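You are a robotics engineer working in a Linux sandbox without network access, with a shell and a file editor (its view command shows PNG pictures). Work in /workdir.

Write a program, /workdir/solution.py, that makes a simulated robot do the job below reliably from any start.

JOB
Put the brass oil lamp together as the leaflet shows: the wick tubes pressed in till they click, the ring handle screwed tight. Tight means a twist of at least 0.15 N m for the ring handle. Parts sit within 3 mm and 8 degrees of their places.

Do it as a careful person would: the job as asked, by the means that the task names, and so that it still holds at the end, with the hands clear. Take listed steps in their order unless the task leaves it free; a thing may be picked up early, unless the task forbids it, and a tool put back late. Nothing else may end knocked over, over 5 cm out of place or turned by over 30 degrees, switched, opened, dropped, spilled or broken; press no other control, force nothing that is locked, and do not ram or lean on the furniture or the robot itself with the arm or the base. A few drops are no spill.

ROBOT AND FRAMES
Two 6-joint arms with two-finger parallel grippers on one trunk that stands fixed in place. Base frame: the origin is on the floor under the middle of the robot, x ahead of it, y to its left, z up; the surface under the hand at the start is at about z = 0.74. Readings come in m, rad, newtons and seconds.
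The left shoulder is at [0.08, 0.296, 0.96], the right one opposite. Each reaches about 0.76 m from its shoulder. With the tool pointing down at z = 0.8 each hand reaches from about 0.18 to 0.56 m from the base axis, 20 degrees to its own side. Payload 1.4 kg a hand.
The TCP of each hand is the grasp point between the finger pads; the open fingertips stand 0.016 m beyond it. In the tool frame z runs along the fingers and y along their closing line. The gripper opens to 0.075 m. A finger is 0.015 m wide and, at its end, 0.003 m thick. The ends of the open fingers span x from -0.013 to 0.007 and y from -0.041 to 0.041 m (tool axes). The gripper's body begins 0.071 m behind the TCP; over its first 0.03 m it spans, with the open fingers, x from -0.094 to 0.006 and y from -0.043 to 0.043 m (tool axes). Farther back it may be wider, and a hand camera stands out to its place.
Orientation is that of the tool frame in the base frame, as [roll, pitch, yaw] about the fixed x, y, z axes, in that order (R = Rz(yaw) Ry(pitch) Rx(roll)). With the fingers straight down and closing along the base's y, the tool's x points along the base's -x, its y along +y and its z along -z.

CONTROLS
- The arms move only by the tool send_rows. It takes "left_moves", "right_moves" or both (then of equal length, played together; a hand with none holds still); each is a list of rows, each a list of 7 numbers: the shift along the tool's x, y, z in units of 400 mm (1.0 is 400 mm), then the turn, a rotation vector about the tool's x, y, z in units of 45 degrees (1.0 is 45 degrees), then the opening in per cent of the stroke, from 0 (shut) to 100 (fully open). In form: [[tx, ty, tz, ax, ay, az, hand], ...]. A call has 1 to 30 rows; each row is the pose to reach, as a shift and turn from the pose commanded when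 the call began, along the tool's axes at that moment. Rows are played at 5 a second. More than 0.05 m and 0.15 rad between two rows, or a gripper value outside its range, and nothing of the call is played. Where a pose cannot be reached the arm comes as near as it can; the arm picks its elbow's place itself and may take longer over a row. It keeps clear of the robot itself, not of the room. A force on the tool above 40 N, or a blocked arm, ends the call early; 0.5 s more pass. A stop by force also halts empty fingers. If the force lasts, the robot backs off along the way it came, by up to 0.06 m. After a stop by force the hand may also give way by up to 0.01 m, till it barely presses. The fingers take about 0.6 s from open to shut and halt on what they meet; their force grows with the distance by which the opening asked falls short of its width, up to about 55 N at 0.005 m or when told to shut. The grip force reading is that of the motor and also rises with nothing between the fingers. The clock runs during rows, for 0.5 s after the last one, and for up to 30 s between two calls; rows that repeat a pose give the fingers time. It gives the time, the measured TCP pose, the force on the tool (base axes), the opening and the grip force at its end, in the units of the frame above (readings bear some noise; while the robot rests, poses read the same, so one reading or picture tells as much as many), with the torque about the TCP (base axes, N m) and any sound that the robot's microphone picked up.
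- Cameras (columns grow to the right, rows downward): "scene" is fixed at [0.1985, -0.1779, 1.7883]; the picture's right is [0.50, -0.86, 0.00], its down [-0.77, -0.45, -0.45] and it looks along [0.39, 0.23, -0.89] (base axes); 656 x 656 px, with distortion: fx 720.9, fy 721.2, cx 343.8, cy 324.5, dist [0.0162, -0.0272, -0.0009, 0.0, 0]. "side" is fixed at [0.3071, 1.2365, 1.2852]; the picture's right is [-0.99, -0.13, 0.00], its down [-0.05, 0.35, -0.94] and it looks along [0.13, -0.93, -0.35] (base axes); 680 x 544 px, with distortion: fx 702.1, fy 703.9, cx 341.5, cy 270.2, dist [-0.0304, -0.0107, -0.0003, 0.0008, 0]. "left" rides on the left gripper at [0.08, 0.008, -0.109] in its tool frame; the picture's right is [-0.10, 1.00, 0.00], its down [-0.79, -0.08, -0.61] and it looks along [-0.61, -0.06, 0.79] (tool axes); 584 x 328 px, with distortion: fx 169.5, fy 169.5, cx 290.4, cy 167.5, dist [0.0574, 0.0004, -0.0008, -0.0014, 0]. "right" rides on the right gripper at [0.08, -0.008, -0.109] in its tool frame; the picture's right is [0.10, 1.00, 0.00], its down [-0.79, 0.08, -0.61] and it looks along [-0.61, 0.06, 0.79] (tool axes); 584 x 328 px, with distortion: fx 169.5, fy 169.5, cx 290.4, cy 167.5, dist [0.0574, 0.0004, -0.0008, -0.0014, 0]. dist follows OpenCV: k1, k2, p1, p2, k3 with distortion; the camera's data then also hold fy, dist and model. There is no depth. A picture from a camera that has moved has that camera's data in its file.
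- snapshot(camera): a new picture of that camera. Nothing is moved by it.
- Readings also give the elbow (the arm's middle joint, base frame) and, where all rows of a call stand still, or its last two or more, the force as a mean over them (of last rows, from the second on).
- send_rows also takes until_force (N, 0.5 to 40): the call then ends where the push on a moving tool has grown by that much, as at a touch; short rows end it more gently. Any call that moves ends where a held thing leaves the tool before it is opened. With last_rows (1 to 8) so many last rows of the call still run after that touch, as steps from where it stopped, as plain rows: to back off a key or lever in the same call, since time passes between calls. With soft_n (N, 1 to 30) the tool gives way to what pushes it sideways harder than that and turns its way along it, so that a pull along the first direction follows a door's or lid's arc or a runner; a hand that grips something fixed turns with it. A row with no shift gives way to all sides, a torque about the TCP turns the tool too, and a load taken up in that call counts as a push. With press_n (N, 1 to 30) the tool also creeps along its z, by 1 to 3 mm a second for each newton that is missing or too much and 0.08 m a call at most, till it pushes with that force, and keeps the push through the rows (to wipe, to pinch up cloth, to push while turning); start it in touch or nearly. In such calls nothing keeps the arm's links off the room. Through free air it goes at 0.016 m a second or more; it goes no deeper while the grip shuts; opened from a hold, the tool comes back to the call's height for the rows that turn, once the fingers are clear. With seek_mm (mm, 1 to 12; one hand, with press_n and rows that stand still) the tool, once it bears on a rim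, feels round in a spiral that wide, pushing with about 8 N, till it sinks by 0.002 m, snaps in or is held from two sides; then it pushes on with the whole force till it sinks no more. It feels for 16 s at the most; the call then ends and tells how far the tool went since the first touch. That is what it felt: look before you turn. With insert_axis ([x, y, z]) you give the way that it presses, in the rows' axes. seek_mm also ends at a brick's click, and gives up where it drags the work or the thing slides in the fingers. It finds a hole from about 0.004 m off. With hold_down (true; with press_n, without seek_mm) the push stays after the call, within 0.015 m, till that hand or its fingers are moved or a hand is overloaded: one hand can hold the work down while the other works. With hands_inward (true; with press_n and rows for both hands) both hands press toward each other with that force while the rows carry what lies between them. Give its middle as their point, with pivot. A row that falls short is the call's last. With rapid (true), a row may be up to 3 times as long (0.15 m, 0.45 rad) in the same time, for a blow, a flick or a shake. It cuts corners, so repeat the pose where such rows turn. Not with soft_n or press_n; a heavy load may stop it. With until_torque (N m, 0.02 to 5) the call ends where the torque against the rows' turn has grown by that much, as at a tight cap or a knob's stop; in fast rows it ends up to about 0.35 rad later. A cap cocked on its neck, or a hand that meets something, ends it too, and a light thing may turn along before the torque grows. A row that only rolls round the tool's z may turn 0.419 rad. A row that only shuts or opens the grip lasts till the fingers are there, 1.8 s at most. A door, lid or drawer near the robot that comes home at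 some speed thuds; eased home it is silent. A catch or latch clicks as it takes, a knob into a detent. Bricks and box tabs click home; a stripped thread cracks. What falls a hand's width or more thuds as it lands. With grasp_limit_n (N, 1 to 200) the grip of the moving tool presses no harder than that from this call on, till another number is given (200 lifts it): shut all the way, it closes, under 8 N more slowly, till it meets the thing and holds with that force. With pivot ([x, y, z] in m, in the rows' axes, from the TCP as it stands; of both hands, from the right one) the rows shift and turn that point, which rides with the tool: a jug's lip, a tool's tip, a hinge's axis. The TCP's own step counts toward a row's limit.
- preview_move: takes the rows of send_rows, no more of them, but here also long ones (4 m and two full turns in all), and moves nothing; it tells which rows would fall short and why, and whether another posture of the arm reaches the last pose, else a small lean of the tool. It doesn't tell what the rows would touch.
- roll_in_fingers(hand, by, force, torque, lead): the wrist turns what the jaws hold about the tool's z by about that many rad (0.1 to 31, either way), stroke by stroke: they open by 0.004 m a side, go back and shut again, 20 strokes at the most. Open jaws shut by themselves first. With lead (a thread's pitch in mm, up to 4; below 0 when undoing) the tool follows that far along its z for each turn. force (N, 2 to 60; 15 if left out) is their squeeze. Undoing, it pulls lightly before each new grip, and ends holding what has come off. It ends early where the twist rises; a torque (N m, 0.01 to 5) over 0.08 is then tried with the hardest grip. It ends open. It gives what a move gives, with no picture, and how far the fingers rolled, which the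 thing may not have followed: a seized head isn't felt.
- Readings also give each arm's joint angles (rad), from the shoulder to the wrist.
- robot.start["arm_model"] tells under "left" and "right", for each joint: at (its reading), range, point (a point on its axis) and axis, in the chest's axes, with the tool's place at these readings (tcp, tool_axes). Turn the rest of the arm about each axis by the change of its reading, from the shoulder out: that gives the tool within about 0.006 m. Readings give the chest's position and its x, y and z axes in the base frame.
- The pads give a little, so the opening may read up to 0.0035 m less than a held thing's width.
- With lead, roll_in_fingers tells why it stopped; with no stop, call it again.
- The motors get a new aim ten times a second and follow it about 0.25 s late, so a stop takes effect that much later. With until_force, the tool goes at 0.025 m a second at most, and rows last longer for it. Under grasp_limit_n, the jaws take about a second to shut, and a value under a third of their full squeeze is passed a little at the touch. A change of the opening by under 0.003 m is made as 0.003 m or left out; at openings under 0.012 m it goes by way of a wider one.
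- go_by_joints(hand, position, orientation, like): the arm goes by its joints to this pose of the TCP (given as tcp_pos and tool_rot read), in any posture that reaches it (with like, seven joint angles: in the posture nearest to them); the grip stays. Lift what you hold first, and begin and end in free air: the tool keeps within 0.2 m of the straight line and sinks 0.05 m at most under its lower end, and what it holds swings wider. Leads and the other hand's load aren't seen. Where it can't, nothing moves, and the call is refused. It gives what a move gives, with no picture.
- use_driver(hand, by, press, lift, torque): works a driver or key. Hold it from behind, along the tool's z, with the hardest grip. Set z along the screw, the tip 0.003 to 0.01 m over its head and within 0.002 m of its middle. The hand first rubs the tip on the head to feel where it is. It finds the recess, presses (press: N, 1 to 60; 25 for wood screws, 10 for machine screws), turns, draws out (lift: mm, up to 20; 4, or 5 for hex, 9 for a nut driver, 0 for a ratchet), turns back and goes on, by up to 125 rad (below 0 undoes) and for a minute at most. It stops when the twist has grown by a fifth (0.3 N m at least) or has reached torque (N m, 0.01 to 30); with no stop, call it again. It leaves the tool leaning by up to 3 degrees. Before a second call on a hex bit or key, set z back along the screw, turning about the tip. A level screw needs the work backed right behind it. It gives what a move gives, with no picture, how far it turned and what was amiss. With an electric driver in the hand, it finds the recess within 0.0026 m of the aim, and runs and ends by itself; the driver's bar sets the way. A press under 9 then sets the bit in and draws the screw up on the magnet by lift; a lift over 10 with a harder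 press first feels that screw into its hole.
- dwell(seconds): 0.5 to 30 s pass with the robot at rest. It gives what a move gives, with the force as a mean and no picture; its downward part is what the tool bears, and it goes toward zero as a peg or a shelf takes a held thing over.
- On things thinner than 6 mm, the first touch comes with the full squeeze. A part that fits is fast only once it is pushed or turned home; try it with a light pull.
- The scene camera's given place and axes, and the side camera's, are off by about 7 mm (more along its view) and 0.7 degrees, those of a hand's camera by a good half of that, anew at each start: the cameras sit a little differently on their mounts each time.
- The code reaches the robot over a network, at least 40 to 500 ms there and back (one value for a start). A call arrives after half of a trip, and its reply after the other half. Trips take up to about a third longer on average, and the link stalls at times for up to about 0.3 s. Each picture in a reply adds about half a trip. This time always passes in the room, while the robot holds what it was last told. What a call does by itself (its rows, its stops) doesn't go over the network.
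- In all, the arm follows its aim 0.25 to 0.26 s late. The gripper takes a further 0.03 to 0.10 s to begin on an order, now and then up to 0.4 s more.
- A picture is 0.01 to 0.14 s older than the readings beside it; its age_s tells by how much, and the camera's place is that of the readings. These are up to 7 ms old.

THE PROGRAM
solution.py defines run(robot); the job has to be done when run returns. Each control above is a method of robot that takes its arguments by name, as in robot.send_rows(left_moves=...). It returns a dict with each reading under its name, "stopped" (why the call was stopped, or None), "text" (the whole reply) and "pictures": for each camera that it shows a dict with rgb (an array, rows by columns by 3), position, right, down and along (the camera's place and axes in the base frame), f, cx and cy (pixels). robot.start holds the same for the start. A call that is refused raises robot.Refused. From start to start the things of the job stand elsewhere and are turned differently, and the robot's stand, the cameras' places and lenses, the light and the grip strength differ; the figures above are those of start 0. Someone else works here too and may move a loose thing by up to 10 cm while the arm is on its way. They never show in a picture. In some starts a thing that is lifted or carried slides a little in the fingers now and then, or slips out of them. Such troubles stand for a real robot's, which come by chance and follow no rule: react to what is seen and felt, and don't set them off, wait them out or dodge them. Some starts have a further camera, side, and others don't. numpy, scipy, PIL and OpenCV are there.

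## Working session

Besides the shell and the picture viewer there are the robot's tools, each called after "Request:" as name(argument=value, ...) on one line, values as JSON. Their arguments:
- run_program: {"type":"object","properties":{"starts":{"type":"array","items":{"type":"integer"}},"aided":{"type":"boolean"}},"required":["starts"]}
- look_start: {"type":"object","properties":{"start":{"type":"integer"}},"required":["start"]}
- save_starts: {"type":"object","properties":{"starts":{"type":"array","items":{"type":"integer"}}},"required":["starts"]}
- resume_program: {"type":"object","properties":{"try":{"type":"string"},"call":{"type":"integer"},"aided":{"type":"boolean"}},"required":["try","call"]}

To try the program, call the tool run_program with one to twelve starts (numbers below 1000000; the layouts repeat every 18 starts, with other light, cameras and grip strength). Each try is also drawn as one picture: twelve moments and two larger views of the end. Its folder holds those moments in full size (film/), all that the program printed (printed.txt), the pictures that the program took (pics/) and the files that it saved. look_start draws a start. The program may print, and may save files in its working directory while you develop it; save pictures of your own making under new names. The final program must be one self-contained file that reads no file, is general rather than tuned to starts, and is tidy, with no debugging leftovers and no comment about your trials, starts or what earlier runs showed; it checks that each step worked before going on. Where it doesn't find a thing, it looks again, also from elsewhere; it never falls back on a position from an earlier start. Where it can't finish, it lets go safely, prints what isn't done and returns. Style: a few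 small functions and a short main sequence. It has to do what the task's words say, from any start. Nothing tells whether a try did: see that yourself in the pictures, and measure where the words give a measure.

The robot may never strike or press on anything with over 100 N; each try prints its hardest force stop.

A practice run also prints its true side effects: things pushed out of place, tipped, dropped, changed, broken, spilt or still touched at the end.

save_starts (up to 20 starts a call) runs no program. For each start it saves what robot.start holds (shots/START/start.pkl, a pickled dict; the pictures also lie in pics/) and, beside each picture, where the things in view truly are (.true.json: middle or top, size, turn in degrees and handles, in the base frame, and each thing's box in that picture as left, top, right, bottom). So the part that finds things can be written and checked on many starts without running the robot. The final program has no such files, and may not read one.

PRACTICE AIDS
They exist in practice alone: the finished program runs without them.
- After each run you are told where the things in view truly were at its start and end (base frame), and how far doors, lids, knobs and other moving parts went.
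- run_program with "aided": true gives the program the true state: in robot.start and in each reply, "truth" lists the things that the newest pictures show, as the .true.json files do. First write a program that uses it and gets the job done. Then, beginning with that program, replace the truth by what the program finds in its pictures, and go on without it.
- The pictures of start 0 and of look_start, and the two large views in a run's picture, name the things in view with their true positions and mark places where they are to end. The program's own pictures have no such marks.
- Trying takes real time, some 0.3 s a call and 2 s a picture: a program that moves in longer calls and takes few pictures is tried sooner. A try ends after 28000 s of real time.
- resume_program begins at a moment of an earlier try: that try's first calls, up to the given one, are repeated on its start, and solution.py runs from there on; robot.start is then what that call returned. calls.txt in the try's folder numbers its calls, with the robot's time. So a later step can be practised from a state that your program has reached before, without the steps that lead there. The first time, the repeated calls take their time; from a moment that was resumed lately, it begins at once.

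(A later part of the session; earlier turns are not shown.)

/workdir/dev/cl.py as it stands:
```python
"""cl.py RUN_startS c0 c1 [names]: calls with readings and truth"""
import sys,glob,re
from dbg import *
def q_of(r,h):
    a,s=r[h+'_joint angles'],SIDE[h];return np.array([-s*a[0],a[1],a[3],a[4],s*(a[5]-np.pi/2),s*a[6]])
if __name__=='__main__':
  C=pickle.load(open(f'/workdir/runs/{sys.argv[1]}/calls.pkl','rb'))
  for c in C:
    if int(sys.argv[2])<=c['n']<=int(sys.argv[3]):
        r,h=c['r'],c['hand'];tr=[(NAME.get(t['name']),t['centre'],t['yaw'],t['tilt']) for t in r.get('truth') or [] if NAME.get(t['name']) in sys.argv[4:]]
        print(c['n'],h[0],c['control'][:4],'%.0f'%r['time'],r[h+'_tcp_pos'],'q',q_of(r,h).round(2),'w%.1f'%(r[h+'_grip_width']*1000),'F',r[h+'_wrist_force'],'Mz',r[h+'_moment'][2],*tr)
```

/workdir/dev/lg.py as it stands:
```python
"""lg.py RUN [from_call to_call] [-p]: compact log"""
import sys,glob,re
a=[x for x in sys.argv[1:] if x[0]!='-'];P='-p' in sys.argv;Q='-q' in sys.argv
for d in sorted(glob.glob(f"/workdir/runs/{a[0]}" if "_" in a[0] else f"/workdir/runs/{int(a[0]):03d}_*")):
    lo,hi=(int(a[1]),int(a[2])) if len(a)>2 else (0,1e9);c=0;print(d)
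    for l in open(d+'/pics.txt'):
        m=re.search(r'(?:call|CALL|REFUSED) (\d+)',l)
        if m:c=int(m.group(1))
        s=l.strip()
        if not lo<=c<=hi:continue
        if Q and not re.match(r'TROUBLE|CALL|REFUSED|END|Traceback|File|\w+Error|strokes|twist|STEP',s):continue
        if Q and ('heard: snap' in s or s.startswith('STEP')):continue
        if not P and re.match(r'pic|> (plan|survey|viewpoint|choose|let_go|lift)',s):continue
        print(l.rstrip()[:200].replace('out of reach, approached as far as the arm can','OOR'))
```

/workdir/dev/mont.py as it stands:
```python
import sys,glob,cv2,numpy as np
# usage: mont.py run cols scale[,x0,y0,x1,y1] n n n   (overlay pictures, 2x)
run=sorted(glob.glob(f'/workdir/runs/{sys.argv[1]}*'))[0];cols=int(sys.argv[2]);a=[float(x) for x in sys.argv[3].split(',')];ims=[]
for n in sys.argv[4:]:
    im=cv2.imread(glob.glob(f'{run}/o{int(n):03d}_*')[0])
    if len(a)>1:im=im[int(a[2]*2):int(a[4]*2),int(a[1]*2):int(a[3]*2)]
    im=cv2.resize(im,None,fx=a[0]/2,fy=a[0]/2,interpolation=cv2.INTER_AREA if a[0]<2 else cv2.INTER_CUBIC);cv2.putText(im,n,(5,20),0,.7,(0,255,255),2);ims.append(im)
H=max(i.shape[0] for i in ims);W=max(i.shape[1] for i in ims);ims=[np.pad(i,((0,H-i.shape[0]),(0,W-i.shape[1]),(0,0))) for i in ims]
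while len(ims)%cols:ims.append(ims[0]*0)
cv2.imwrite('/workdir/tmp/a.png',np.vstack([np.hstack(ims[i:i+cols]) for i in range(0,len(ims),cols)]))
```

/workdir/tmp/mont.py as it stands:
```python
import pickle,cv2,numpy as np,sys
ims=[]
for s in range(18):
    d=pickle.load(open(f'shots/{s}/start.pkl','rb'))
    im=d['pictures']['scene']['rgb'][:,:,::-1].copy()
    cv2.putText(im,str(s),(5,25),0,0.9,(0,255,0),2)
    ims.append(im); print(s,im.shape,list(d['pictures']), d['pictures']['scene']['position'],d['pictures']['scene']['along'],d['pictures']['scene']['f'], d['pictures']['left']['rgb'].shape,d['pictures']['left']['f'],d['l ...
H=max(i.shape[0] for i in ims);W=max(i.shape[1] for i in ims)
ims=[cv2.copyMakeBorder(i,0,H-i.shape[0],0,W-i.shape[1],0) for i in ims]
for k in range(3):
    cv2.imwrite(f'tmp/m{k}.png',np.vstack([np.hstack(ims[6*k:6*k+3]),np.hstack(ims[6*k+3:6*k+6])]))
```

Request:
run_program(starts=[16,1,2,4,5,6,7,8,9], aided=true)

```text
start 16: the program ran to its end; ended at 1035 s after 482 calls; force stops 0; side effects: none; picture: runs/036_start16/film.png
truly, at the start (base frame, m): lamp foot middle [0.691, -0.226, 0.837], turned -98.0 degrees; lamp stem middle [0.467, -0.047, 0.775], turned 58.0 degrees; oil font middle [0.593, 0.15, 0.768], turned -39.0 degrees; font cover middle [0.53, -0.257, 0.753], turned 75.0 degrees; wick tube middle [0.453, -0.189, 0.749], turned -117.0 degrees; wick tube middle [0.512, -0.172, 0.749], turned -3.0 degrees; wick tube middle [0.413, -0.1, 0.749], turned -177.0 degrees; ring handle middle [0.511, -0.482, 0.748], turned 46.0 degrees; parts board middle [0.613, -0.419, 0.753], turned -104.0 degrees
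truly, at the end (base frame, m): lamp foot middle [0.329, 0.016, 0.837], turned -20.0 degrees; lamp stem middle [0.329, 0.016, 0.81], turned -89.0 degrees; oil font middle [0.316, 0.012, 0.873], turned -72.0 degrees; font cover middle [0.33, 0.016, 0.913], turned 92.0 degrees; wick tube middle [0.375, -0.023, 0.899], turned -59.0 degrees; wick tube middle [0.342, 0.075, 0.899], turned -171.0 degrees; wick tube middle [0.273, -0.003, 0.899], turned -64.0 degrees; ring handle middle [0.329, 0.016, 0.959], turned 138.0 degrees; parts board middle [0.613, -0.419, 0.753], turned -104.0 degrees
the foot slipped out of the hand
the foot slipped out of the hand
The lamp is put together.

start 1: the program ran to its end; ended at 870 s after 438 calls; force stops 0; side effects: none; picture: runs/036_start1/film.png
truly, at the start (base frame, m): lamp foot middle [0.458, 0.081, 0.837], turned -80.0 degrees; lamp stem middle [0.596, 0.273, 0.775], turned 33.0 degrees; oil font middle [0.397, 0.262, 0.768], turned 129.0 degrees; font cover middle [0.427, -0.355, 0.753], turned 78.0 degrees; wick tube middle [0.543, 0.018, 0.749], turned -91.0 degrees; wick tube middle [0.586, 0.061, 0.749], turned -60.0 degrees; wick tube middle [0.362, -0.148, 0.749], turned -141.0 degrees; ring handle middle [0.457, -0.139, 0.748], turned -133.0 degrees; parts board middle [0.541, -0.172, 0.753], turned -104.0 degrees
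truly, at the end (base frame, m): lamp foot middle [0.33, 0.032, 0.837], turned -101.0 degrees; lamp stem middle [0.329, 0.032, 0.81], turned 9.0 degrees; oil font middle [0.344, 0.029, 0.873], turned 80.0 degrees; font cover middle [0.33, 0.032, 0.913], turned 133.0 degrees; wick tube middle [0.388, 0.022, 0.899], turned -63.0 degrees; wick tube middle [0.308, 0.088, 0.899], turned -119.0 degrees; wick tube middle [0.291, -0.014, 0.899], turned -57.0 degrees; ring handle middle [0.33, 0.032, 0.959], turned 69.0 degrees
the tube 2 is not where it should be
the tube 2 is not where it should be
The lamp is put together.

start 2: the program ran to its end; ended at 894 s after 409 calls; force stops 0; side effects: none; picture: runs/036_start2/film.png
truly, at the start (base frame, m): lamp foot middle [0.493, -0.064, 0.837], turned 8.0 degrees; lamp stem middle [0.447, 0.246, 0.775], turned 118.0 degrees; oil font middle [0.526, 0.102, 0.768], turned 172.0 degrees; font cover middle [0.298, -0.244, 0.753], turned 54.0 degrees; wick tube middle [0.337, -0.097, 0.749], turned 60.0 degrees; wick tube middle [0.573, -0.207, 0.749], turned 137.0 degrees; wick tube middle [0.599, -0.284, 0.749], turned 112.0 degrees; ring handle middle [0.38, -0.394, 0.748], turned 27.0 degrees; parts board middle [0.46, -0.315, 0.753], turned -90.0 degrees
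truly, at the end (base frame, m): lamp foot middle [0.326, 0.053, 0.837], turned 21.0 degrees; lamp stem middle [0.326, 0.052, 0.81], turned 62.0 degrees; oil font middle [0.332, 0.066, 0.873], turned 156.0 degrees; font cover middle [0.326, 0.052, 0.913], turned 129.0 degrees; wick tube middle [0.35, 0.107, 0.899], turned 80.0 degrees; wick tube middle [0.266, 0.046, 0.899], turned -64.0 degrees; wick tube middle [0.361, 0.003, 0.899], turned -82.0 degrees; ring handle middle [0.326, 0.053, 0.959], turned 145.0 degrees; parts board middle [0.46, -0.315, 0.753], turned -90.0 degrees
the foot is not where it should be
The lamp is put together.

start 4: the program ran to its end; ended at 871 s after 387 calls; force stops 0; side effects: none; picture: runs/036_start4/film.png
truly, at the start (base frame, m): lamp foot middle [0.533, 0.132, 0.837], turned -102.0 degrees; lamp stem middle [0.487, 0.029, 0.775], turned -24.0 degrees; oil font middle [0.422, 0.326, 0.768], turned 57.0 degrees; font cover middle [0.331, -0.24, 0.753], turned -154.0 degrees; wick tube middle [0.384, -0.026, 0.749], turned -28.0 degrees; wick tube middle [0.57, 0.002, 0.749], turned -113.0 degrees; wick tube middle [0.329, 0.112, 0.749], turned 143.0 degrees; ring handle middle [0.504, -0.113, 0.754], turned -49.0 degrees; parts board middle [0.539, -0.2, 0.753], turned -97.0 degrees
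truly, at the end (base frame, m): lamp foot middle [0.274, -0.026, 0.837], turned -138.0 degrees; lamp stem middle [0.274, -0.026, 0.81], turned -16.0 degrees; oil font middle [0.284, -0.038, 0.873], turned 42.0 degrees; font cover middle [0.274, -0.027, 0.913], turned -45.0 degrees; wick tube middle [0.293, 0.03, 0.899], turned -52.0 degrees; wick tube middle [0.314, -0.072, 0.899], turned -72.0 degrees; wick tube middle [0.215, -0.039, 0.899], turned -54.0 degrees; ring handle middle [0.274, -0.026, 0.959], turned -153.0 degrees; parts board middle [0.539, -0.2, 0.753], turned -97.0 degrees
The lamp is put together.

start 5: the program ran to its end; ended at 959 s after 421 calls; force stops 0; side effects: none; picture: runs/036_start5/film.png
truly, at the start (base frame, m): lamp foot middle [0.563, 0.068, 0.837], turned 41.0 degrees; lamp stem middle [0.547, 0.253, 0.775], turned 57.0 degrees; oil font middle [0.348, 0.276, 0.768], turned -158.0 degrees; font cover middle [0.554, -0.271, 0.753], turned -57.0 degrees; wick tube middle [0.47, 0.2, 0.749], turned -108.0 degrees; wick tube middle [0.39, 0.12, 0.749], turned -34.0 degrees; wick tube middle [0.434, 0.054, 0.749], turned 22.0 degrees; ring handle middle [0.6, -0.198, 0.755], turned -62.0 degrees; parts board middle [0.524, -0.147, 0.753], turned -64.0 degrees
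truly, at the end (base frame, m): lamp foot middle [0.308, -0.009, 0.837], turned -2.0 degrees; lamp stem middle [0.308, -0.009, 0.81], turned -135.0 degrees; oil font middle [0.323, -0.009, 0.873], turned 89.0 degrees; font cover middle [0.308, -0.008, 0.913], turned -6.0 degrees; wick tube middle [0.279, 0.044, 0.899], turned 56.0 degrees; wick tube middle [0.277, -0.06, 0.899], turned -58.0 degrees; wick tube middle [0.368, -0.009, 0.899], turned 109.0 degrees; ring handle middle [0.308, -0.009, 0.959], turned -9.0 degrees
The lamp is put together.

start 6: the program ran to its end; ended at 1037 s after 531 calls; force stops 0; side effects: none; picture: runs/036_start6/film.png
truly, at the start (base frame, m): lamp foot middle [0.556, 0.167, 0.837], turned 155.0 degrees; lamp stem middle [0.424, 0.229, 0.775], turned -104.0 degrees; oil font middle [0.399, 0.401, 0.768], turned 60.0 degrees; font cover middle [0.533, 0.338, 0.753], turned -132.0 degrees; wick tube middle [0.599, -0.121, 0.749], turned -48.0 degrees; wick tube middle [0.433, 0.008, 0.749], turned -6.0 degrees; wick tube middle [0.428, -0.201, 0.749], turned -172.0 degrees; ring handle middle [0.362, -0.216, 0.748], turned -126.0 degrees; parts board middle [0.51, -0.115, 0.753], turned -90.0 degrees; leaflet middle [0.78, 0.206, 0.873], turned -80.0 degrees
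truly, at the end (base frame, m): lamp foot middle [0.35, 0.132, 0.837], turned 117.0 degrees; lamp stem middle [0.35, 0.133, 0.81], turned -170.0 degrees; oil font middle [0.348, 0.118, 0.873], turned -7.0 degrees; font cover middle [0.35, 0.133, 0.913], turned 178.0 degrees; wick tube middle [0.302, 0.168, 0.899], turned -96.0 degrees; wick tube middle [0.405, 0.156, 0.899], turned -90.0 degrees; wick tube middle [0.343, 0.073, 0.899], turned -70.0 degrees; ring handle middle [0.35, 0.132, 0.959], turned 41.0 degrees
the stem does not sit in its place
the font slipped out of the hand
The lamp is put together.

start 7: the program ran to its end; ended at 904 s after 447 calls; force stops 0; side effects: none; picture: runs/036_start7/film.png
truly, at the start (base frame, m): lamp foot middle [0.469, 0.016, 0.837], turned 74.0 degrees; lamp stem middle [0.624, -0.203, 0.775], turned -176.0 degrees; oil font middle [0.672, 0.104, 0.768], turned 163.0 degrees; font cover middle [0.358, -0.094, 0.753], turned -148.0 degrees; wick tube middle [0.522, -0.287, 0.749], turned -81.0 degrees; wick tube middle [0.472, -0.169, 0.749], turned -129.0 degrees; wick tube middle [0.475, -0.239, 0.749], turned -124.0 degrees; ring handle middle [0.561, -0.146, 0.748], turned 143.0 degrees; parts board middle [0.35, -0.301, 0.753], turned -135.0 degrees; oil jug middle [0.441, -0.83, 0.81], turned -105.0 degrees
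truly, at the end (base frame, m): lamp foot middle [0.348, 0.043, 0.837], turned 73.0 degrees; lamp stem middle [0.348, 0.042, 0.81], turned -137.0 degrees; oil font middle [0.363, 0.043, 0.873], turned 95.0 degrees; font cover middle [0.348, 0.042, 0.913], turned -147.0 degrees; wick tube middle [0.408, 0.047, 0.899], turned -88.0 degrees; wick tube middle [0.314, 0.092, 0.899], turned -152.0 degrees; wick tube middle [0.323, -0.012, 0.899], turned 158.0 degrees; ring handle middle [0.348, 0.043, 0.959], turned 145.0 degrees; parts board middle [0.35, -0.301, 0.753], turned -135.0 degrees
The lamp is put together.

start 8: the program ran to its end; ended at 789 s after 399 calls; force stops 0; side effects: none; picture: runs/036_start8/film.png
truly, at the start (base frame, m): lamp foot middle [0.393, 0.325, 0.837], turned 29.0 degrees; lamp stem middle [0.461, -0.195, 0.775], turned -124.0 degrees; oil font middle [0.553, 0.087, 0.768], turned 3.0 degrees; font cover middle [0.361, 0.11, 0.753], turned -148.0 degrees; wick tube middle [0.231, -0.129, 0.749], turned -59.0 degrees; wick tube middle [0.435, -0.07, 0.749], turned -37.0 degrees; wick tube middle [0.494, -0.101, 0.749], turned 81.0 degrees; ring handle middle [0.438, -0.375, 0.762], turned -95.0 degrees; parts board middle [0.484, -0.314, 0.753], turned -85.0 degrees
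truly, at the end (base frame, m): lamp foot middle [0.272, 0.008, 0.837], turned -26.0 degrees; lamp stem middle [0.272, 0.009, 0.81], turned 59.0 degrees; oil font middle [0.262, -0.002, 0.873], turned -41.0 degrees; font cover middle [0.272, 0.009, 0.913], turned 160.0 degrees; wick tube middle [0.233, -0.037, 0.899], turned -118.0 degrees; wick tube middle [0.252, 0.066, 0.899], turned -134.0 degrees; wick tube middle [0.331, -0.002, 0.899], turned 28.0 degrees; ring handle middle [0.272, 0.008, 0.959], turned 51.0 degrees; parts board middle [0.484, -0.309, 0.753], turned -86.0 degrees
the stem slipped out of the hand
The lamp is put together.

start 9: the program ran to its end; ended at 959 s after 501 calls; force stops 0; side effects: none; picture: runs/036_start9/film.png
truly, at the start (base frame, m): lamp foot middle [0.488, 0.078, 0.837], turned -180.0 degrees; lamp stem middle [0.515, -0.059, 0.775], turned -166.0 degrees; oil font middle [0.367, 0.284, 0.768], turned -56.0 degrees; font cover middle [0.337, -0.145, 0.753], turned 68.0 degrees; wick tube middle [0.304, -0.275, 0.749], turned -120.0 degrees; wick tube middle [0.26, -0.147, 0.749], turned -65.0 degrees; wick tube middle [0.3, 0.034, 0.749], turned -34.0 degrees; ring handle middle [0.562, -0.215, 0.748], turned 45.0 degrees; parts board middle [0.46, -0.265, 0.753], turned -90.0 degrees
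truly, at the end (base frame, m): lamp foot middle [0.328, 0.001, 0.837], turned 163.0 degrees; lamp stem middle [0.328, 0.001, 0.81], turned -11.0 degrees; oil font middle [0.323, 0.015, 0.873], turned -159.0 degrees; font cover middle [0.328, 0.001, 0.913], turned 68.0 degrees; wick tube middle [0.306, 0.057, 0.899], turned 170.0 degrees; wick tube middle [0.291, -0.046, 0.899], turned -69.0 degrees; wick tube middle [0.388, -0.008, 0.899], turned -65.0 degrees; ring handle middle [0.328, 0.001, 0.959], turned 139.0 degrees; parts board middle [0.46, -0.265, 0.753], turned -90.0 degrees
the right arm does not reach
the right arm does not reach
The lamp is put together.
```

```bash
cd /workdir/dev; python lg.py 36 -q | cut -c1-210
```

```text
/workdir/runs/036_start1
   TROUBLE the tube 2 is not where it should be call 180
   TROUBLE the tube 2 is not where it should be call 190
   CALL 414 send_rows left stopped in row 11 (left hand): the torque grew by the amount asked; the commanded pose is now the measured one
   twist [0.09, 0.12, 0.15, 0.24, 0.25, 0.25, 0.3, 0.29, 0.31, 0.28, 0.31, 0.36, 0.35, 0.37, 0.38, 0.4, 0.45, 0.46]
   strokes [ 0.0002 -0.      0.1846]
END call 438 t 870 cpu 85
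/workdir/runs/036_start16
    TROUBLE the foot slipped out of the hand call 18
    TROUBLE the foot slipped out of the hand call 38
   CALL 446 send_rows left stopped in row 21 (left hand): the torque grew by the amount asked; the commanded pose is now the measured one
   twist [0.06, 0.13, 0.12, 0.13, 0.17, 0.18, 0.18, 0.17, 0.2, 0.11, 0.17, 0.17, 0.21, 0.2, 0.18, 0.24, 0.3, 0.28, 0.23, 0.25, 0.24, 0.33, 0.31, 0.36, 0.36, 0.27, 0.37, 0.43, 0.35, 0.51]
   strokes [-0.0001 -0.      0.1852]
END call 482 t 1035 cpu 78
/workdir/runs/036_start2
   TROUBLE the foot is not where it should be call 10
   CALL 377 send_rows left stopped in row 20 (left hand): the torque grew by the amount asked; the commanded pose is now the measured one
   twist [0.09, 0.15, 0.17, 0.18, 0.16, 0.21, 0.16, 0.12, 0.22, 0.21, 0.22, 0.22, 0.24, 0.32, 0.27, 0.29, 0.32, 0.31, 0.35, 0.36, 0.42, 0.4, 0.39, 0.38, 0.45, 0.46]
   strokes [0.     0.0001 0.1849]
END call 409 t 894 cpu 68
/workdir/runs/036_start4
   CALL 371 send_rows right stopped in row 6 (right hand): the torque grew by the amount asked; the commanded pose is now the measured one
   twist [0.13, 0.13, 0.34, 0.29, 0.3, 0.33, 0.37, 0.39, 0.44, 0.53]
   strokes [-0.0002  0.0003  0.186 ]
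END call 387 t 871 cpu 69
/workdir/runs/036_start5
   CALL 399 send_rows left stopped in row 16 (left hand): the torque grew by the amount asked; the commanded pose is now the measured one
   twist [0.09, 0.07, 0.17, 0.21, 0.21, 0.21, 0.29, 0.25, 0.31, 0.26, 0.34, 0.35, 0.37, 0.46, 0.4, 0.42]
   strokes [0.     0.     0.1859]
END call 421 t 958 cpu 70
/workdir/runs/036_start6
 TROUBLE the stem does not sit in its place call 92
    TROUBLE the font slipped out of the hand call 193
   CALL 506 send_rows left stopped in row 7 (left hand): the torque grew by the amount asked; the commanded pose is now the measured one
   twist [0.05, 0.19, 0.16, 0.21, 0.25, 0.23, 0.25, 0.23, 0.31, 0.27, 0.27, 0.18, 0.28, 0.39, 0.4, 0.35, 0.4, 0.45, 0.48]
   strokes [-0.0001  0.0001  0.186 ]
END call 531 t 1037 cpu 92
/workdir/runs/036_start7
   CALL 406 send_rows left stopped in row 19 (left hand): the torque grew by the amount asked; the commanded pose is now the measured one
   twist [0.14, 0.1, 0.11, 0.11, 0.16, 0.14, 0.12, 0.13, 0.18, 0.2, 0.13, 0.18, 0.18, 0.11, 0.2, 0.18, 0.13, 0.19, 0.11, 0.04, 0.15, 0.24, 0.18, 0.19, 0.25, 0.23, 0.22, 0.29, 0.35, 0.36, 0.31, 0.32, 0
   strokes [0.     0.0001 0.1848]
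END call 447 t 904 cpu 73
/workdir/runs/036_start8
    TROUBLE the stem slipped out of the hand call 58
   CALL 386 send_rows left stopped in row 3 (left hand): the torque grew by the amount asked; the commanded pose is now the measured one
   twist [0.04, 0.05, 0.09, 0.23, 0.39, 0.49, 0.44]
   strokes [ 0.0001 -0.      0.1862]
END call 399 t 789 cpu 74
/workdir/runs/036_start9
   TROUBLE the right arm does not reach call 344
   TROUBLE the right arm does not reach call 377
   CALL 477 send_rows right stopped in row 3 (right hand): the torque grew by the amount asked; the commanded pose is now the measured one
   twist [0.07, 0.15, 0.14, 0.21, 0.21, 0.2, 0.25, 0.32, 0.28, 0.28, 0.3, 0.36, 0.37, 0.39, 0.38, 0.36, 0.51, 0.45]
   strokes [-0.0002 -0.0002  0.1854]
END call 501 t 958 cpu 88
```

```bash
cd /workdir/dev && python lg.py 036_start1 168 192 -p | cut -c1-190 | grep -v "^ *> \(survey\|viewpoint\|plan\)" | head -60; echo; python lg.py 036_start16 5 45 -p | cut -c1-150 | grep -v "^ *> \(survey\|viewpoint\|plan\)" | head -60
```

```text
/workdir/runs/036_start1
    > let_go left tube 2 call 168 t 277
     pic 54 left left:162/0.89/2.1 board:41/0.90/0.6 foot:80/0.70/0.6 t2:54/0.89/1.3 ring:14/1.00/0.5 t3:30/0.73/0.5 cover:22/0.64/0.2
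  > take tube 2 call 174 t 282
   > inspect tube 2 call 174 t 282
     = [-0.1477  0.5945  1.8929  0.46   -0.8204 -0.5022]
    pic 55 left left:99/0.90/1.7 board:38/0.84/1.1 foot:196/0.69/2.1 font:229/0.97/1.8 stem:94/0.99/2.2 ring:48/0.65/1.2 t3:29/0.93/0.2 cover:25/0.92/0.3
    = t2:1/1.10/90.0 t2:125/0.89/0.1 | tube 2(409,199,749)
    = right (20, 16.5, 34, 34) 0 take [0.41  0.189 0.756] z [-0.03  0.64 -0.77] cpu 0.5
    pic 56 right right:210/0.53/2.2 t2:50/0.00/0.0
    pic 57 right right:210/0.54/2.4 t2:50/0.00/0.0
   TROUBLE the tube 2 is not where it should be call 180
> clear_hands call 180 t 296
> overview call 182 t 305
  pic 58 scene board:226/0.97/0.8 foot:120/0.72/0.5 font:148/0.80/1.9 ring:139/0.52/0.9 cover:78/0.88/0.2 t3:32/0.69/0.3 t2:30/0.00/0.0
  =  | leaflet(763,74,874) foot(330,32,837) board(543,-175,749) font(329,31,874) ring(458,-143,748) cover(427,-360,752) stem(330,31,810) tube 1(289,-13,901) tube 2(410,199,749) tube 3(544,16
  pic 59 left left:99/0.97/1.3 foot:101/0.90/0.7 t2:30/0.00/0.0 t3:37/0.76/0.5
  pic 60 right right:212/0.60/3.1 board:142/0.98/1.7 foot:19/0.89/0.7 ring:110/0.62/0.7 cover:43/0.88/0.1 t3:37/0.86/1.4
> fit tube 2 call 185 t 305
 > bring tube 2 call 185 t 305
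  > take tube 2 call 185 t 305
   > inspect tube 2 call 185 t 305
     = [-0.1435  0.456   2.2174  0.0463 -0.843  -1.6713]
    pic 61 left left:86/0.97/1.8 board:97/0.96/1.2 foot:131/0.69/1.3 stem:30/0.97/0.2 ring:47/0.83/1.0 t3:40/0.95/1.7 cover:27/0.74/0.2
    = t2:1/0.77/90.0 t2:27/0.63/0.4 | tube 2(388,98,749)
    = left (18, 16.5, 40.5, 50) 10 take [0.386 0.109 0.758] z [ 0.09 -0.64 -0.77] cpu 0.8
    pic 62 left left:174/0.89/2.1 board:82/0.98/1.4 foot:164/0.71/1.8 stem:48/0.88/0.6 t2:58/0.14/1.1 ring:44/0.55/1.0 t3:42/0.83/1.3 cover:25/0.72/0.5
    pic 63 left left:175/0.91/2.0 board:83/0.98/0.5 foot:168/0.69/1.2 stem:48/0.88/0.4 t2:56/0.21/1.9 ring:43/0.58/0.7 t3:42/0.88/1.2 cover:26/0.65/0.3
   TROUBLE the tube 2 is not where it should be call 190
> clear_hands call 190 t 316
> overview call 192 t 323
  pic 64 scene board:225/0.98/0.5 foot:120/0.88/0.7 font:134/0.89/0.7 ring:136/0.55/0.6 cover:79/0.92/0.1 t2:21/0.48/1.5 t3:32/0.66/0.1

/workdir/runs/036_start16
> stand_foot call 5 t 8
 > choose_spot call 5 t 8
  = [0.33 0.02 0.74]
 > bring foot call 5 t 8
  > take foot call 5 t 8
   > inspect foot call 5 t 8
     = [ 0.181   0.5403  1.4528  0.1569 -0.1143  1.0398]
    pic 4 right right:86/0.98/2.2 font:139/0.73/1.6
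    = foot:1/1.07/0.8 foot:286/0.62/0.8 | foot(695,-230,837)
    = right (178, 7.5, 45, 45) 0 take [ 0.694 -0.23   0.916] z [ 0.85  0.17 -0.5 ] cpu 0.1
    pic 5 right right:186/0.99/1.7 foot:148/0.67/2.1
   miss [-0.8  0.8 -1. ] [0. 0. 0. 0. 0. 0.]
    pic 6 right right:186/0.99/1.2 foot:250/0.74/3.7
   > lift right foot call 12 t 30
    TROUBLE the foot slipped out of the hand call 18
> clear_hands call 18 t 37
> overview call 19 t 41
  pic 7 scene board:216/0.97/0.5 font:223/0.80/0.4 stem:67/0.91/0.1 ring:128/0.81/0.4 cover:69/1.00/0.1 t3:34/0.85/0.0 t1:37/0.89/0.3 t2:36/0.75/0.1
  = foot:1/0.94/0.8 foot:179/0.90/0.3 | leaflet(870,-159,874) foot(688,-232,837) board(615,-426,749) font(606,160,768) ring(512,-488,750) cover(532,-2
  pic 8 left left:179/0.44/1.5 font:138/0.78/0.6 stem:19/1.00/0.5
  pic 9 right right:80/0.95/1.0 board:71/0.97/0.3 foot:163/0.83/0.9 ring:38/0.61/0.7 stem:105/0.93/0.6 cover:41/0.66/0.7 t1:24/0.54/0.3 t3:32/0.69/0.7
> stand_foot call 22 t 41
 > choose_spot call 22 t 41
  = [0.33 0.02 0.74]
 > bring foot call 22 t 41
  > take foot call 22 t 41
   > inspect foot call 22 t 41
     = [ 0.1558  0.5087  1.5259  0.275  -0.217  -1.615 ]
    pic 10 right right:86/0.87/0.5 board:127/0.98/2.1 cover:128/0.97/0.6 ring:122/0.83/0.6
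    = foot:1/1.00/0.8 foot:248/0.49/0.4 | foot(689,-232,837)
    = right (178, 7.5, 45, 45) 0 take [ 0.688 -0.232  0.916] z [ 0.87  0.01 -0.5 ] cpu 0.1
    pic 11 right right:186/0.98/0.9 foot:157/0.94/1.2
   miss [-1.   1.   0.6] [0. 0. 0. 0. 0. 0.]
    pic 12 right right:187/0.97/0.8 foot:254/0.78/3.9
   > lift right foot call 29 t 60
    TROUBLE the foot slipped out of the hand call 38
> clear_hands call 38 t 71
> overview call 39 t 75
  pic 13 scene board:216/0.94/0.4 font:222/0.81/0.3 stem:69/0.93/0.1 ring:127/0.79/0.3 cover:69/0.99/0.2 t3:34/0.94/0.1 t1:36/0.83/0.1 t2:36/0.86/0.1
  = foot:1/0.92/0.8 foot:177/0.90/0.3 | leaflet(870,-159,874) foot(683,-231,837) board(616,-425,749) font(606,160,768) ring(513,-489,748) cover(532,-2
  pic 14 left left:178/0.41/1.4 font:141/0.74/0.6 stem:19/1.00/0.3
  pic 15 right right:80/0.94/0.7 board:77/0.97/0.4 foot:169/0.84/0.7 ring:46/0.63/0.6 stem:109/0.92/0.4 cover:43/0.84/0.9 t1:26/0.58/0.7 t3:32/0.59/0.
> stand_foot call 42 t 75
 > choose_spot call 42 t 75
  = [0.33 0.02 0.74]
 > bring foot call 42 t 75
  > take foot call 42 t 75
   > inspect foot call 42 t 75
     = [ 0.4637  0.8599  0.9717  0.5848 -0.8623  0.6817]
    pic 16 right right:86/0.95/1.2 font:116/0.83/1.1
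    = foot:1/1.01/0.8 foot:273/0.49/0.2 | foot(683,-232,837)
    = right (178, 7.5, 45, 45) 0 take [ 0.681 -0.232  0.916] z [ 0.76  0.09 -0.64] cpu 0.1
    pic 17 right right:188/0.98/1.3 foot:155/0.66/0.6
   miss [-0.9  1.3 -0.7] [0. 0. 0. 0. 0. 0.]
    pic 18 right right:188/0.99/1.0 foot:285/0.80/3.5
```

```bash
cd /workdir/dev && python mont.py 036_start1 3 0.9 55 56 58 61 62 64 && cp ../tmp/a.png ../tmp/b1.png; python cl.py 036_start16 11 19 foot | cut -c1-200;  python cl.py 036_start16 28 39 foot | cut -c1-200; python lg.py 036_start1 192 205 -p | cut -c1-190 | grep -v "^ *> \(survey\|viewpoint\|plan\)" | head -20
```

```text
12 r send 30 [0.6965, -0.2209, 0.9081] q [0.12 0.83 1.25 0.03 0.04 0.04] w7.7 F [0.0, -0.4, 2.6] Mz 0.02 ('foot', [0.691, -0.226, 0.837], -98.0, 0)
13 r go_b 31 [0.6976, -0.2207, 0.9101] q [0.12 0.83 1.25 0.03 0.03 0.04] w7.3 F [-0.6, -1.3, -3.1] Mz 0.03 ('foot', [0.691, -0.226, 0.837], -98.0, 0)
14 r go_b 32 [0.6984, -0.221, 0.9124] q [0.12 0.83 1.25 0.03 0.03 0.04] w7.3 F [2.5, 0.4, -8.0] Mz -0.03 ('foot', [0.692, -0.226, 0.837], -98.0, 0)
15 r go_b 33 [0.6995, -0.2212, 0.9148] q [0.12 0.83 1.24 0.02 0.03 0.04] w7.7 F [1.6, -0.3, -13.9] Mz -0.03 ('foot', [0.692, -0.226, 0.837], -98.0, 0)
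16 r go_b 34 [0.6968, -0.2214, 0.9152] q [0.12 0.83 1.23 0.05 0.03 0.03] w7.7 F [-3.1, -0.2, -15.9] Mz -0.02 ('foot', [0.688, -0.226, 0.838], -98.0, 1)
18 r go_b 37 [0.7239, -0.2189, 1.0501] q [ 0.12  0.72  1.12 -0.03  0.03  0.03] w0.0 F [-0.3, 0.5, -0.7] Mz 0.02 ('foot', [0.685, -0.227, 0.837], -98.0, 0)
19 r send 41 [0.2424, -0.4402, 1.0001] q [-0.63  0.01  1.74  1.4   0.    0.13] w0.0 F [3.4, -1.0, 1.4] Mz -0.07 ('foot', [0.685, -0.227, 0.837], -98.0, 0)
29 r send 60 [0.6903, -0.2228, 0.9117] q [ 0.16  0.8   1.29  0.01 -0.15 -0.08] w7.3 F [-0.2, -1.1, 1.0] Mz 0.09 ('foot', [0.685, -0.227, 0.837], -98.0, 0)
30 r go_b 62 [0.6911, -0.223, 0.9137] q [ 0.16  0.8   1.29  0.01 -0.16 -0.08] w7.3 F [-0.7, -0.8, -2.8] Mz 0.01 ('foot', [0.685, -0.227, 0.837], -98.0, 0)
31 r go_b 63 [0.6926, -0.2242, 0.9159] q [ 0.15  0.8   1.3  -0.   -0.16 -0.08] w7.3 F [-1.8, 0.0, -7.3] Mz -0.01 ('foot', [0.685, -0.227, 0.837], -98.0, 0)
32 r go_b 64 [0.6935, -0.2249, 0.9178] q [ 0.15  0.8   1.3  -0.01 -0.16 -0.08] w7.3 F [-3.1, -0.6, -13.5] Mz -0.06 ('foot', [0.686, -0.227, 0.837], -98.0, 0)
33 r go_b 65 [0.6921, -0.2248, 0.919] q [ 0.15  0.79  1.3   0.   -0.16 -0.08] w7.3 F [2.6, 1.1, -14.8] Mz -0.06 ('foot', [0.684, -0.227, 0.837], -98.0, 0)
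34 r go_b 66 [0.6893, -0.225, 0.9241] q [ 0.15  0.78  1.28  0.05 -0.16 -0.08] w7.3 F [3.1, 0.3, -15.7] Mz -0.04 ('foot', [0.68, -0.227, 0.842], -98.0, 1)
35 r go_b 67 [0.6903, -0.225, 0.9357] q [ 0.15  0.78  1.25  0.08 -0.16 -0.08] w7.3 F [-0.7, -0.5, -16.2] Mz -0.07 ('foot', [0.681, -0.227, 0.854], -98.0, 1)
36 r go_b 68 [0.6913, -0.2246, 0.9457] q [ 0.15  0.77  1.22  0.12 -0.16 -0.08] w7.3 F [-0.7, -0.5, -15.8] Mz 0.01 ('foot', [0.682, -0.227, 0.864], -98.0, 1)
38 r go_b 71 [0.7093, -0.2222, 1.0292] q [ 0.15  0.71  1.14  0.07 -0.16 -0.08] w0.0 F [-0.8, 0.4, -1.6] Mz 0.04 ('foot', [0.679, -0.227, 0.837], -98.0, 0)
39 r send 75 [0.2434, -0.4431, 1.0001] q [-0.63  0.01  1.73  1.39 -0.01  0.13] w0.0 F [1.2, 0.0, 1.2] Mz -0.05 ('foot', [0.679, -0.227, 0.837], -98.0, 0)
/workdir/runs/036_start1
> overview call 192 t 323
  pic 64 scene board:225/0.98/0.5 foot:120/0.88/0.7 font:134/0.89/0.7 ring:136/0.55/0.6 cover:79/0.92/0.1 t2:21/0.48/1.5 t3:32/0.66/0.1
  =  | leaflet(763,74,874) foot(331,31,837) board(543,-175,749) font(330,31,874) ring(458,-144,749) cover(427,-360,753) stem(330,31,810) tube 1(290,-13,901) tube 2(388,98,749) tube 3(545,16,
  pic 65 left left:210/0.97/2.2 foot:105/0.90/0.5 t2:38/0.47/1.4 t3:37/0.76/0.9
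  pic 66 right right:212/0.83/3.5 board:143/0.97/0.4 foot:19/1.00/0.5 ring:110/0.62/0.9 cover:43/0.91/0.2 t3:39/0.82/1.1
> fit tube 2 call 195 t 323
 > bring tube 2 call 195 t 323
  > take tube 2 call 195 t 323
   > inspect tube 2 call 195 t 323
     = [-0.221   0.6276  2.132  -0.2479 -0.8578  0.427 ]
    pic 67 left left:99/0.96/1.8 board:95/0.96/1.1 foot:111/0.92/1.8 font:242/0.84/3.3 stem:88/0.90/2.0 ring:84/0.61/1.5 t3:33/0.82/1.2 cover:46/0.89/1.1
    = t2:1/1.09/90.0 t2:86/0.91/0.3 | tube 2(381,105,749)
    = left (20, 16.5, 34, 34) 0 take [0.381 0.105 0.76 ] z [-0.34  0.05 -0.94] cpu 1.5
    pic 68 left left:208/0.97/2.2 board:23/1.00/3.7 foot:209/0.89/2.3 font:427/0.80/4.3 stem:26/0.96/1.4 t2:49/0.76/1.0 ring:102/0.52/1.1
   miss [-1.9 -0.2 -0. ] [0. 0. 0. 0. 0. 0.]
    pic 69 left left:208/0.61/1.7 board:47/1.00/0.5 foot:300/0.72/1.7 stem:134/0.97/0.8 t2:66/0.86/0.3 ring:227/0.78/1.5
   > lift left tube 2 call 202 t 343
     pic 70 left foot:211/0.83/0.9 font:281/0.70/2.3 stem:36/0.94/1.4 t2:34/0.94/0.6 ring:124/0.65/0.5
  > set_aside left tube 2 call 204 t 346
```

View /workdir/tmp/b1.png

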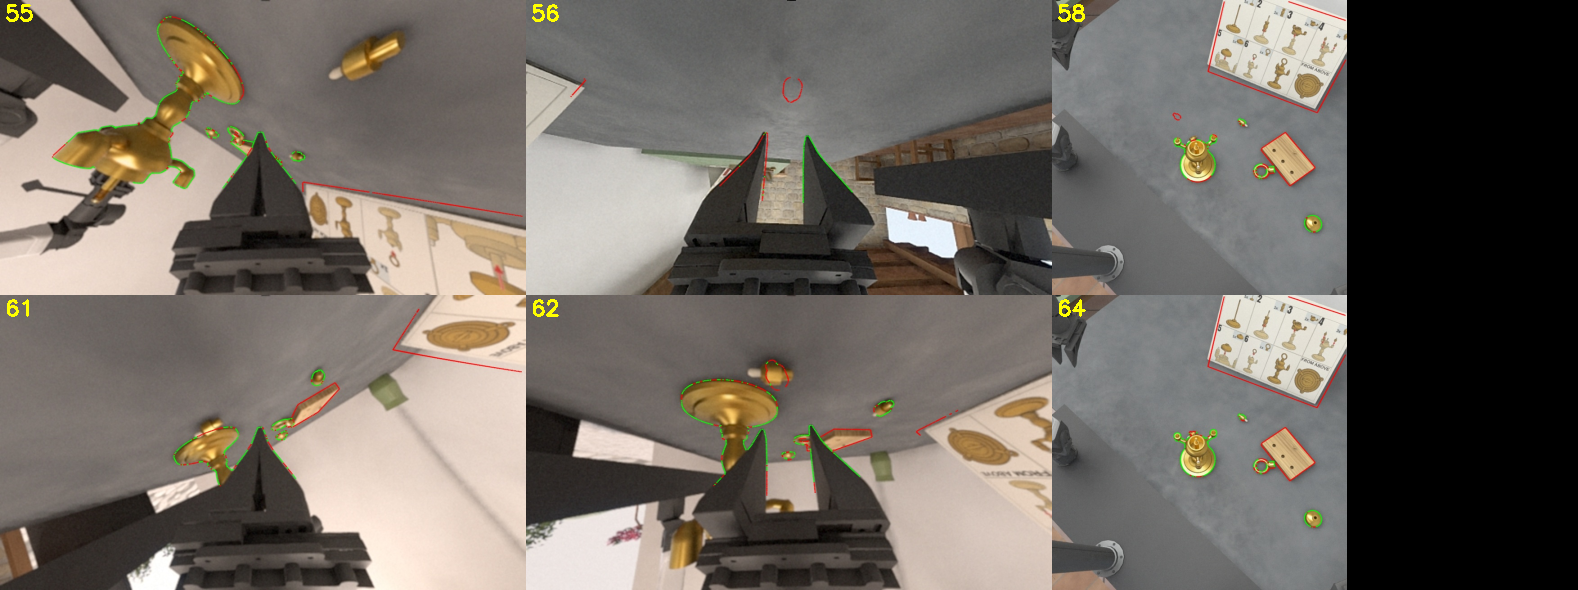

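```bash
cd /workdir/dev && python lg.py 036_start6 70 103 -p | cut -c1-170 | grep -v "^ *> \(survey\|viewpoint\|plan\)" | head -50; echo; python lg.py 036_start9 318 415 | cut -c1-150 | grep -v "^ *> \(survey\|viewpoint\|plan\|inspect\)" | grep -v "= \[" | head -70
```

```text
/workdir/runs/036_start6
 > lower left stem call 76 t 110
 > let_go left stem foot call 81 t 120
  pic 27 left left:209/0.89/0.6 board:151/0.92/1.3 foot:100/0.03/0.3 ring:38/0.71/0.3 t3:25/0.76/0.5
  pic 28 right right:59/0.61/0.4 board:287/1.00/1.4 foot:202/0.45/0.5 stem:61/0.00/0.0 t2:111/0.60/0.9 t1:48/0.77/0.5
  pic 29 left left:209/0.91/0.5 board:151/0.86/0.5 foot:100/0.05/0.1 ring:38/0.71/0.1 t3:25/0.76/0.3
  pic 30 right right:59/0.61/0.5 board:287/1.00/1.2 foot:203/0.48/0.5 stem:63/0.00/0.0 t2:110/0.65/0.8 t1:48/0.75/0.5
  pic 31 left left:209/0.89/0.5 board:151/0.87/0.5 foot:100/0.05/0.2 ring:38/0.71/0.3 t3:26/0.81/0.2
  pic 32 right right:59/0.59/0.3 board:286/1.00/1.0 foot:203/0.47/0.6 stem:65/0.03/1.2 t2:109/0.66/0.7 t1:48/0.77/0.2
 TROUBLE the stem does not sit in its place call 92
> clear_hands call 92 t 128
> overview call 94 t 141
  pic 33 scene board:216/0.72/0.7 foot:182/0.03/0.7 font:212/0.73/0.3 ring:117/0.71/0.4 cover:73/0.93/0.3 t3:33/0.55/0.1 t1:32/0.81/0.3 t2:31/0.55/0.1
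  = foot:1/0.89/0.8 foot:181/0.84/0.2 stem:1/0.89/90.4 stem:86/0.78/0.5 | leaflet(766,196,874) foot(336,-66,837) board(507,-121,749) font(384,408,768) ring(359,-222,748) 
  pic 34 left left:209/1.00/0.3 font:145/0.83/0.8 cover:43/0.77/1.0
  pic 35 right right:90/0.97/2.6 board:181/0.97/1.6 foot:129/0.97/0.7 ring:122/0.81/1.2 t2:24/0.50/0.5 t1:25/0.72/0.3 t3:28/0.46/0.3
> stand_foot call 97 t 141
 > choose_spot call 97 t 141
  = [0.35 0.13 0.74]
 > bring foot call 97 t 141
  > take foot call 97 t 141
   > inspect foot call 97 t 141
     = [ 0.4936  0.0885  1.8567  0.7213 -0.0648  0.7188]
    pic 36 right right:83/0.95/2.4 board:181/0.92/1.8 ring:20/0.70/4.0 font:41/0.80/0.8 stem:77/0.73/1.0 t2:47/0.66/1.1 t1:27/0.41/0.5 t3:29/0.52/0.5 cover:16/0.75/0.9
    = foot:1/1.00/0.9 foot:237/0.79/1.3 | foot(336,-66,837)
    = right (178, 7.5, 45, 45) 0 take [ 0.335 -0.067  0.917] z [ 0.26  0.42 -0.87] cpu 0.4
    pic 37 right right:192/0.89/3.0 board:159/0.99/1.7 foot:187/0.99/1.4 stem:102/0.90/0.7 font:73/0.77/0.6 t1:30/0.60/0.3 t3:47/0.51/0.7 cover:27/0.89/0.5
   miss [-0.6  0.5 -0.8] [0. 0. 0. 0. 0. 0.]
    pic 38 right right:183/0.94/2.4 board:233/1.00/1.2 foot:268/0.98/1.2 stem:93/0.92/1.5 font:39/0.82/0.6 t1:30/0.63/0.3 t3:49/0.47/0.7 cover:14/1.00/0.6

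/workdir/runs/036_start9
STEP screw ring call 319 t 551 cpu 62
> screw ring call 319 t 551
 > fit ring call 319 t 551
  > bring ring call 319 t 551
   > take ring call 319 t 551
     = ring:1/0.97/97.9 ring:463/0.71/0.4 | ring(554,-218,748)
     = right (10, 21.3, 38, 75) 0 take [ 0.536 -0.203  0.762] z [ 0.04  0.23 -0.97] cpu 0.3
   miss [-0.7  0.4  2.5] [0. 0. 0. 0. 0. 0.]
   = put [ 0.321 -0.013  0.936] [-0.    1.    0.01]
  > watch right call 331 t 580
  > enter ring call 332 t 584
   miss [-0.7  0.9 -1.7] [0. 0. 0. 0. 0. 0.]
   miss [ 0.  -0.5  0.1] [-4. -2. -0. -6.  3. -6.]
   miss [0.2 0.4 0.6] [-3. -4. -2.  2.  3. -4.]
   miss [ 0.3 -0.2 -0.2] [-3. -5. -1.  5.  4. -1.]
   TROUBLE the right arm does not reach call 344
> clear_hands call 344 t 597
 > set_aside right ring call 345 t 602
  > set_down right ring call 345 t 602
   miss [-1.3  0.9 -0.9] [0. 0. 0. 0. 0. 0.]
> overview call 356 t 622
  =  | leaflet(751,121,874) foot(321,1,837) board(451,-269,749) font(321,0,874) ring(319,-180,748) cover(322,1,914) stem(321,1,810) tube 1(284,-47,901
> screw ring call 359 t 622
 > fit ring call 359 t 622
  > bring ring call 359 t 622
   > take ring call 359 t 622
     = ring:1/1.00/98.6 ring:380/0.73/0.2 | ring(319,-180,748)
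     = right (10, 21.3, 38, 75) 0 take [ 0.297 -0.183  0.762] z [-0.15 -0.03 -0.99] cpu 0.4
   miss [-1.4  0.6 -0.6] [0. 0. 0. 0. 0. 0.]
   = put [ 0.321 -0.009  0.934] [ 0.02  1.   -0.02]
  > watch right call 369 t 645
  > enter ring call 370 t 649
   miss [-1.7  0.4 -0.6] [0. 0. 0. 0. 0. 0.]
   miss [ 1.1  0.1 -0.1] [-4.  2. -7.  2.  6. -4.]
   miss [ 0.9 -0.  -0.3] [-4.  5. -5. -7.  7. -9.]
   TROUBLE the right arm does not reach call 377
> clear_hands call 377 t 657
 > set_aside right ring call 378 t 662
  > set_down right ring call 378 t 662
   miss [-1.6  0.9 -0.7] [0. 0. 0. 0. 0. 0.]
> overview call 389 t 682
  =  | leaflet(751,121,874) foot(321,1,838) board(451,-269,749) font(321,1,874) ring(319,-190,748) cover(321,1,914) stem(321,1,810) tube 1(283,-46,901
> screw ring call 392 t 682
 > fit ring call 392 t 682
  > bring ring call 392 t 682
   > take ring call 392 t 682
     = ring:1/0.97/98.4 ring:290/0.71/0.3 | ring(320,-191,748)
     = right (10, 21.3, 38, 75) 0 take [ 0.302 -0.179  0.762] z [-0.27  0.17 -0.95] cpu 0.3
   miss [-1.3  1.   1.1] [0. 0. 0. 0. 0. 0.]
   = put [ 0.321 -0.011  0.936] [ 0.01  0.98 -0.21]
  > watch right call 402 t 706
  > enter ring call 403 t 709
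   miss [-0.   0.5 -1. ] [0. 0. 0. 0. 0. 0.]
   miss [-1.1  0.6 -0.4] [ 0. -5.  6. -8. -4. -1.]
   miss [-0.1  0.6 -0.3] [-2. -4.  3. -4. -1. -0.]
   miss [-0.1 -0.4  0.3] [-3. -5.  3. -2.  2.  3.]
   entered [ 0.2999  0.2069 -0.0955] 0.0030000000000000027
```

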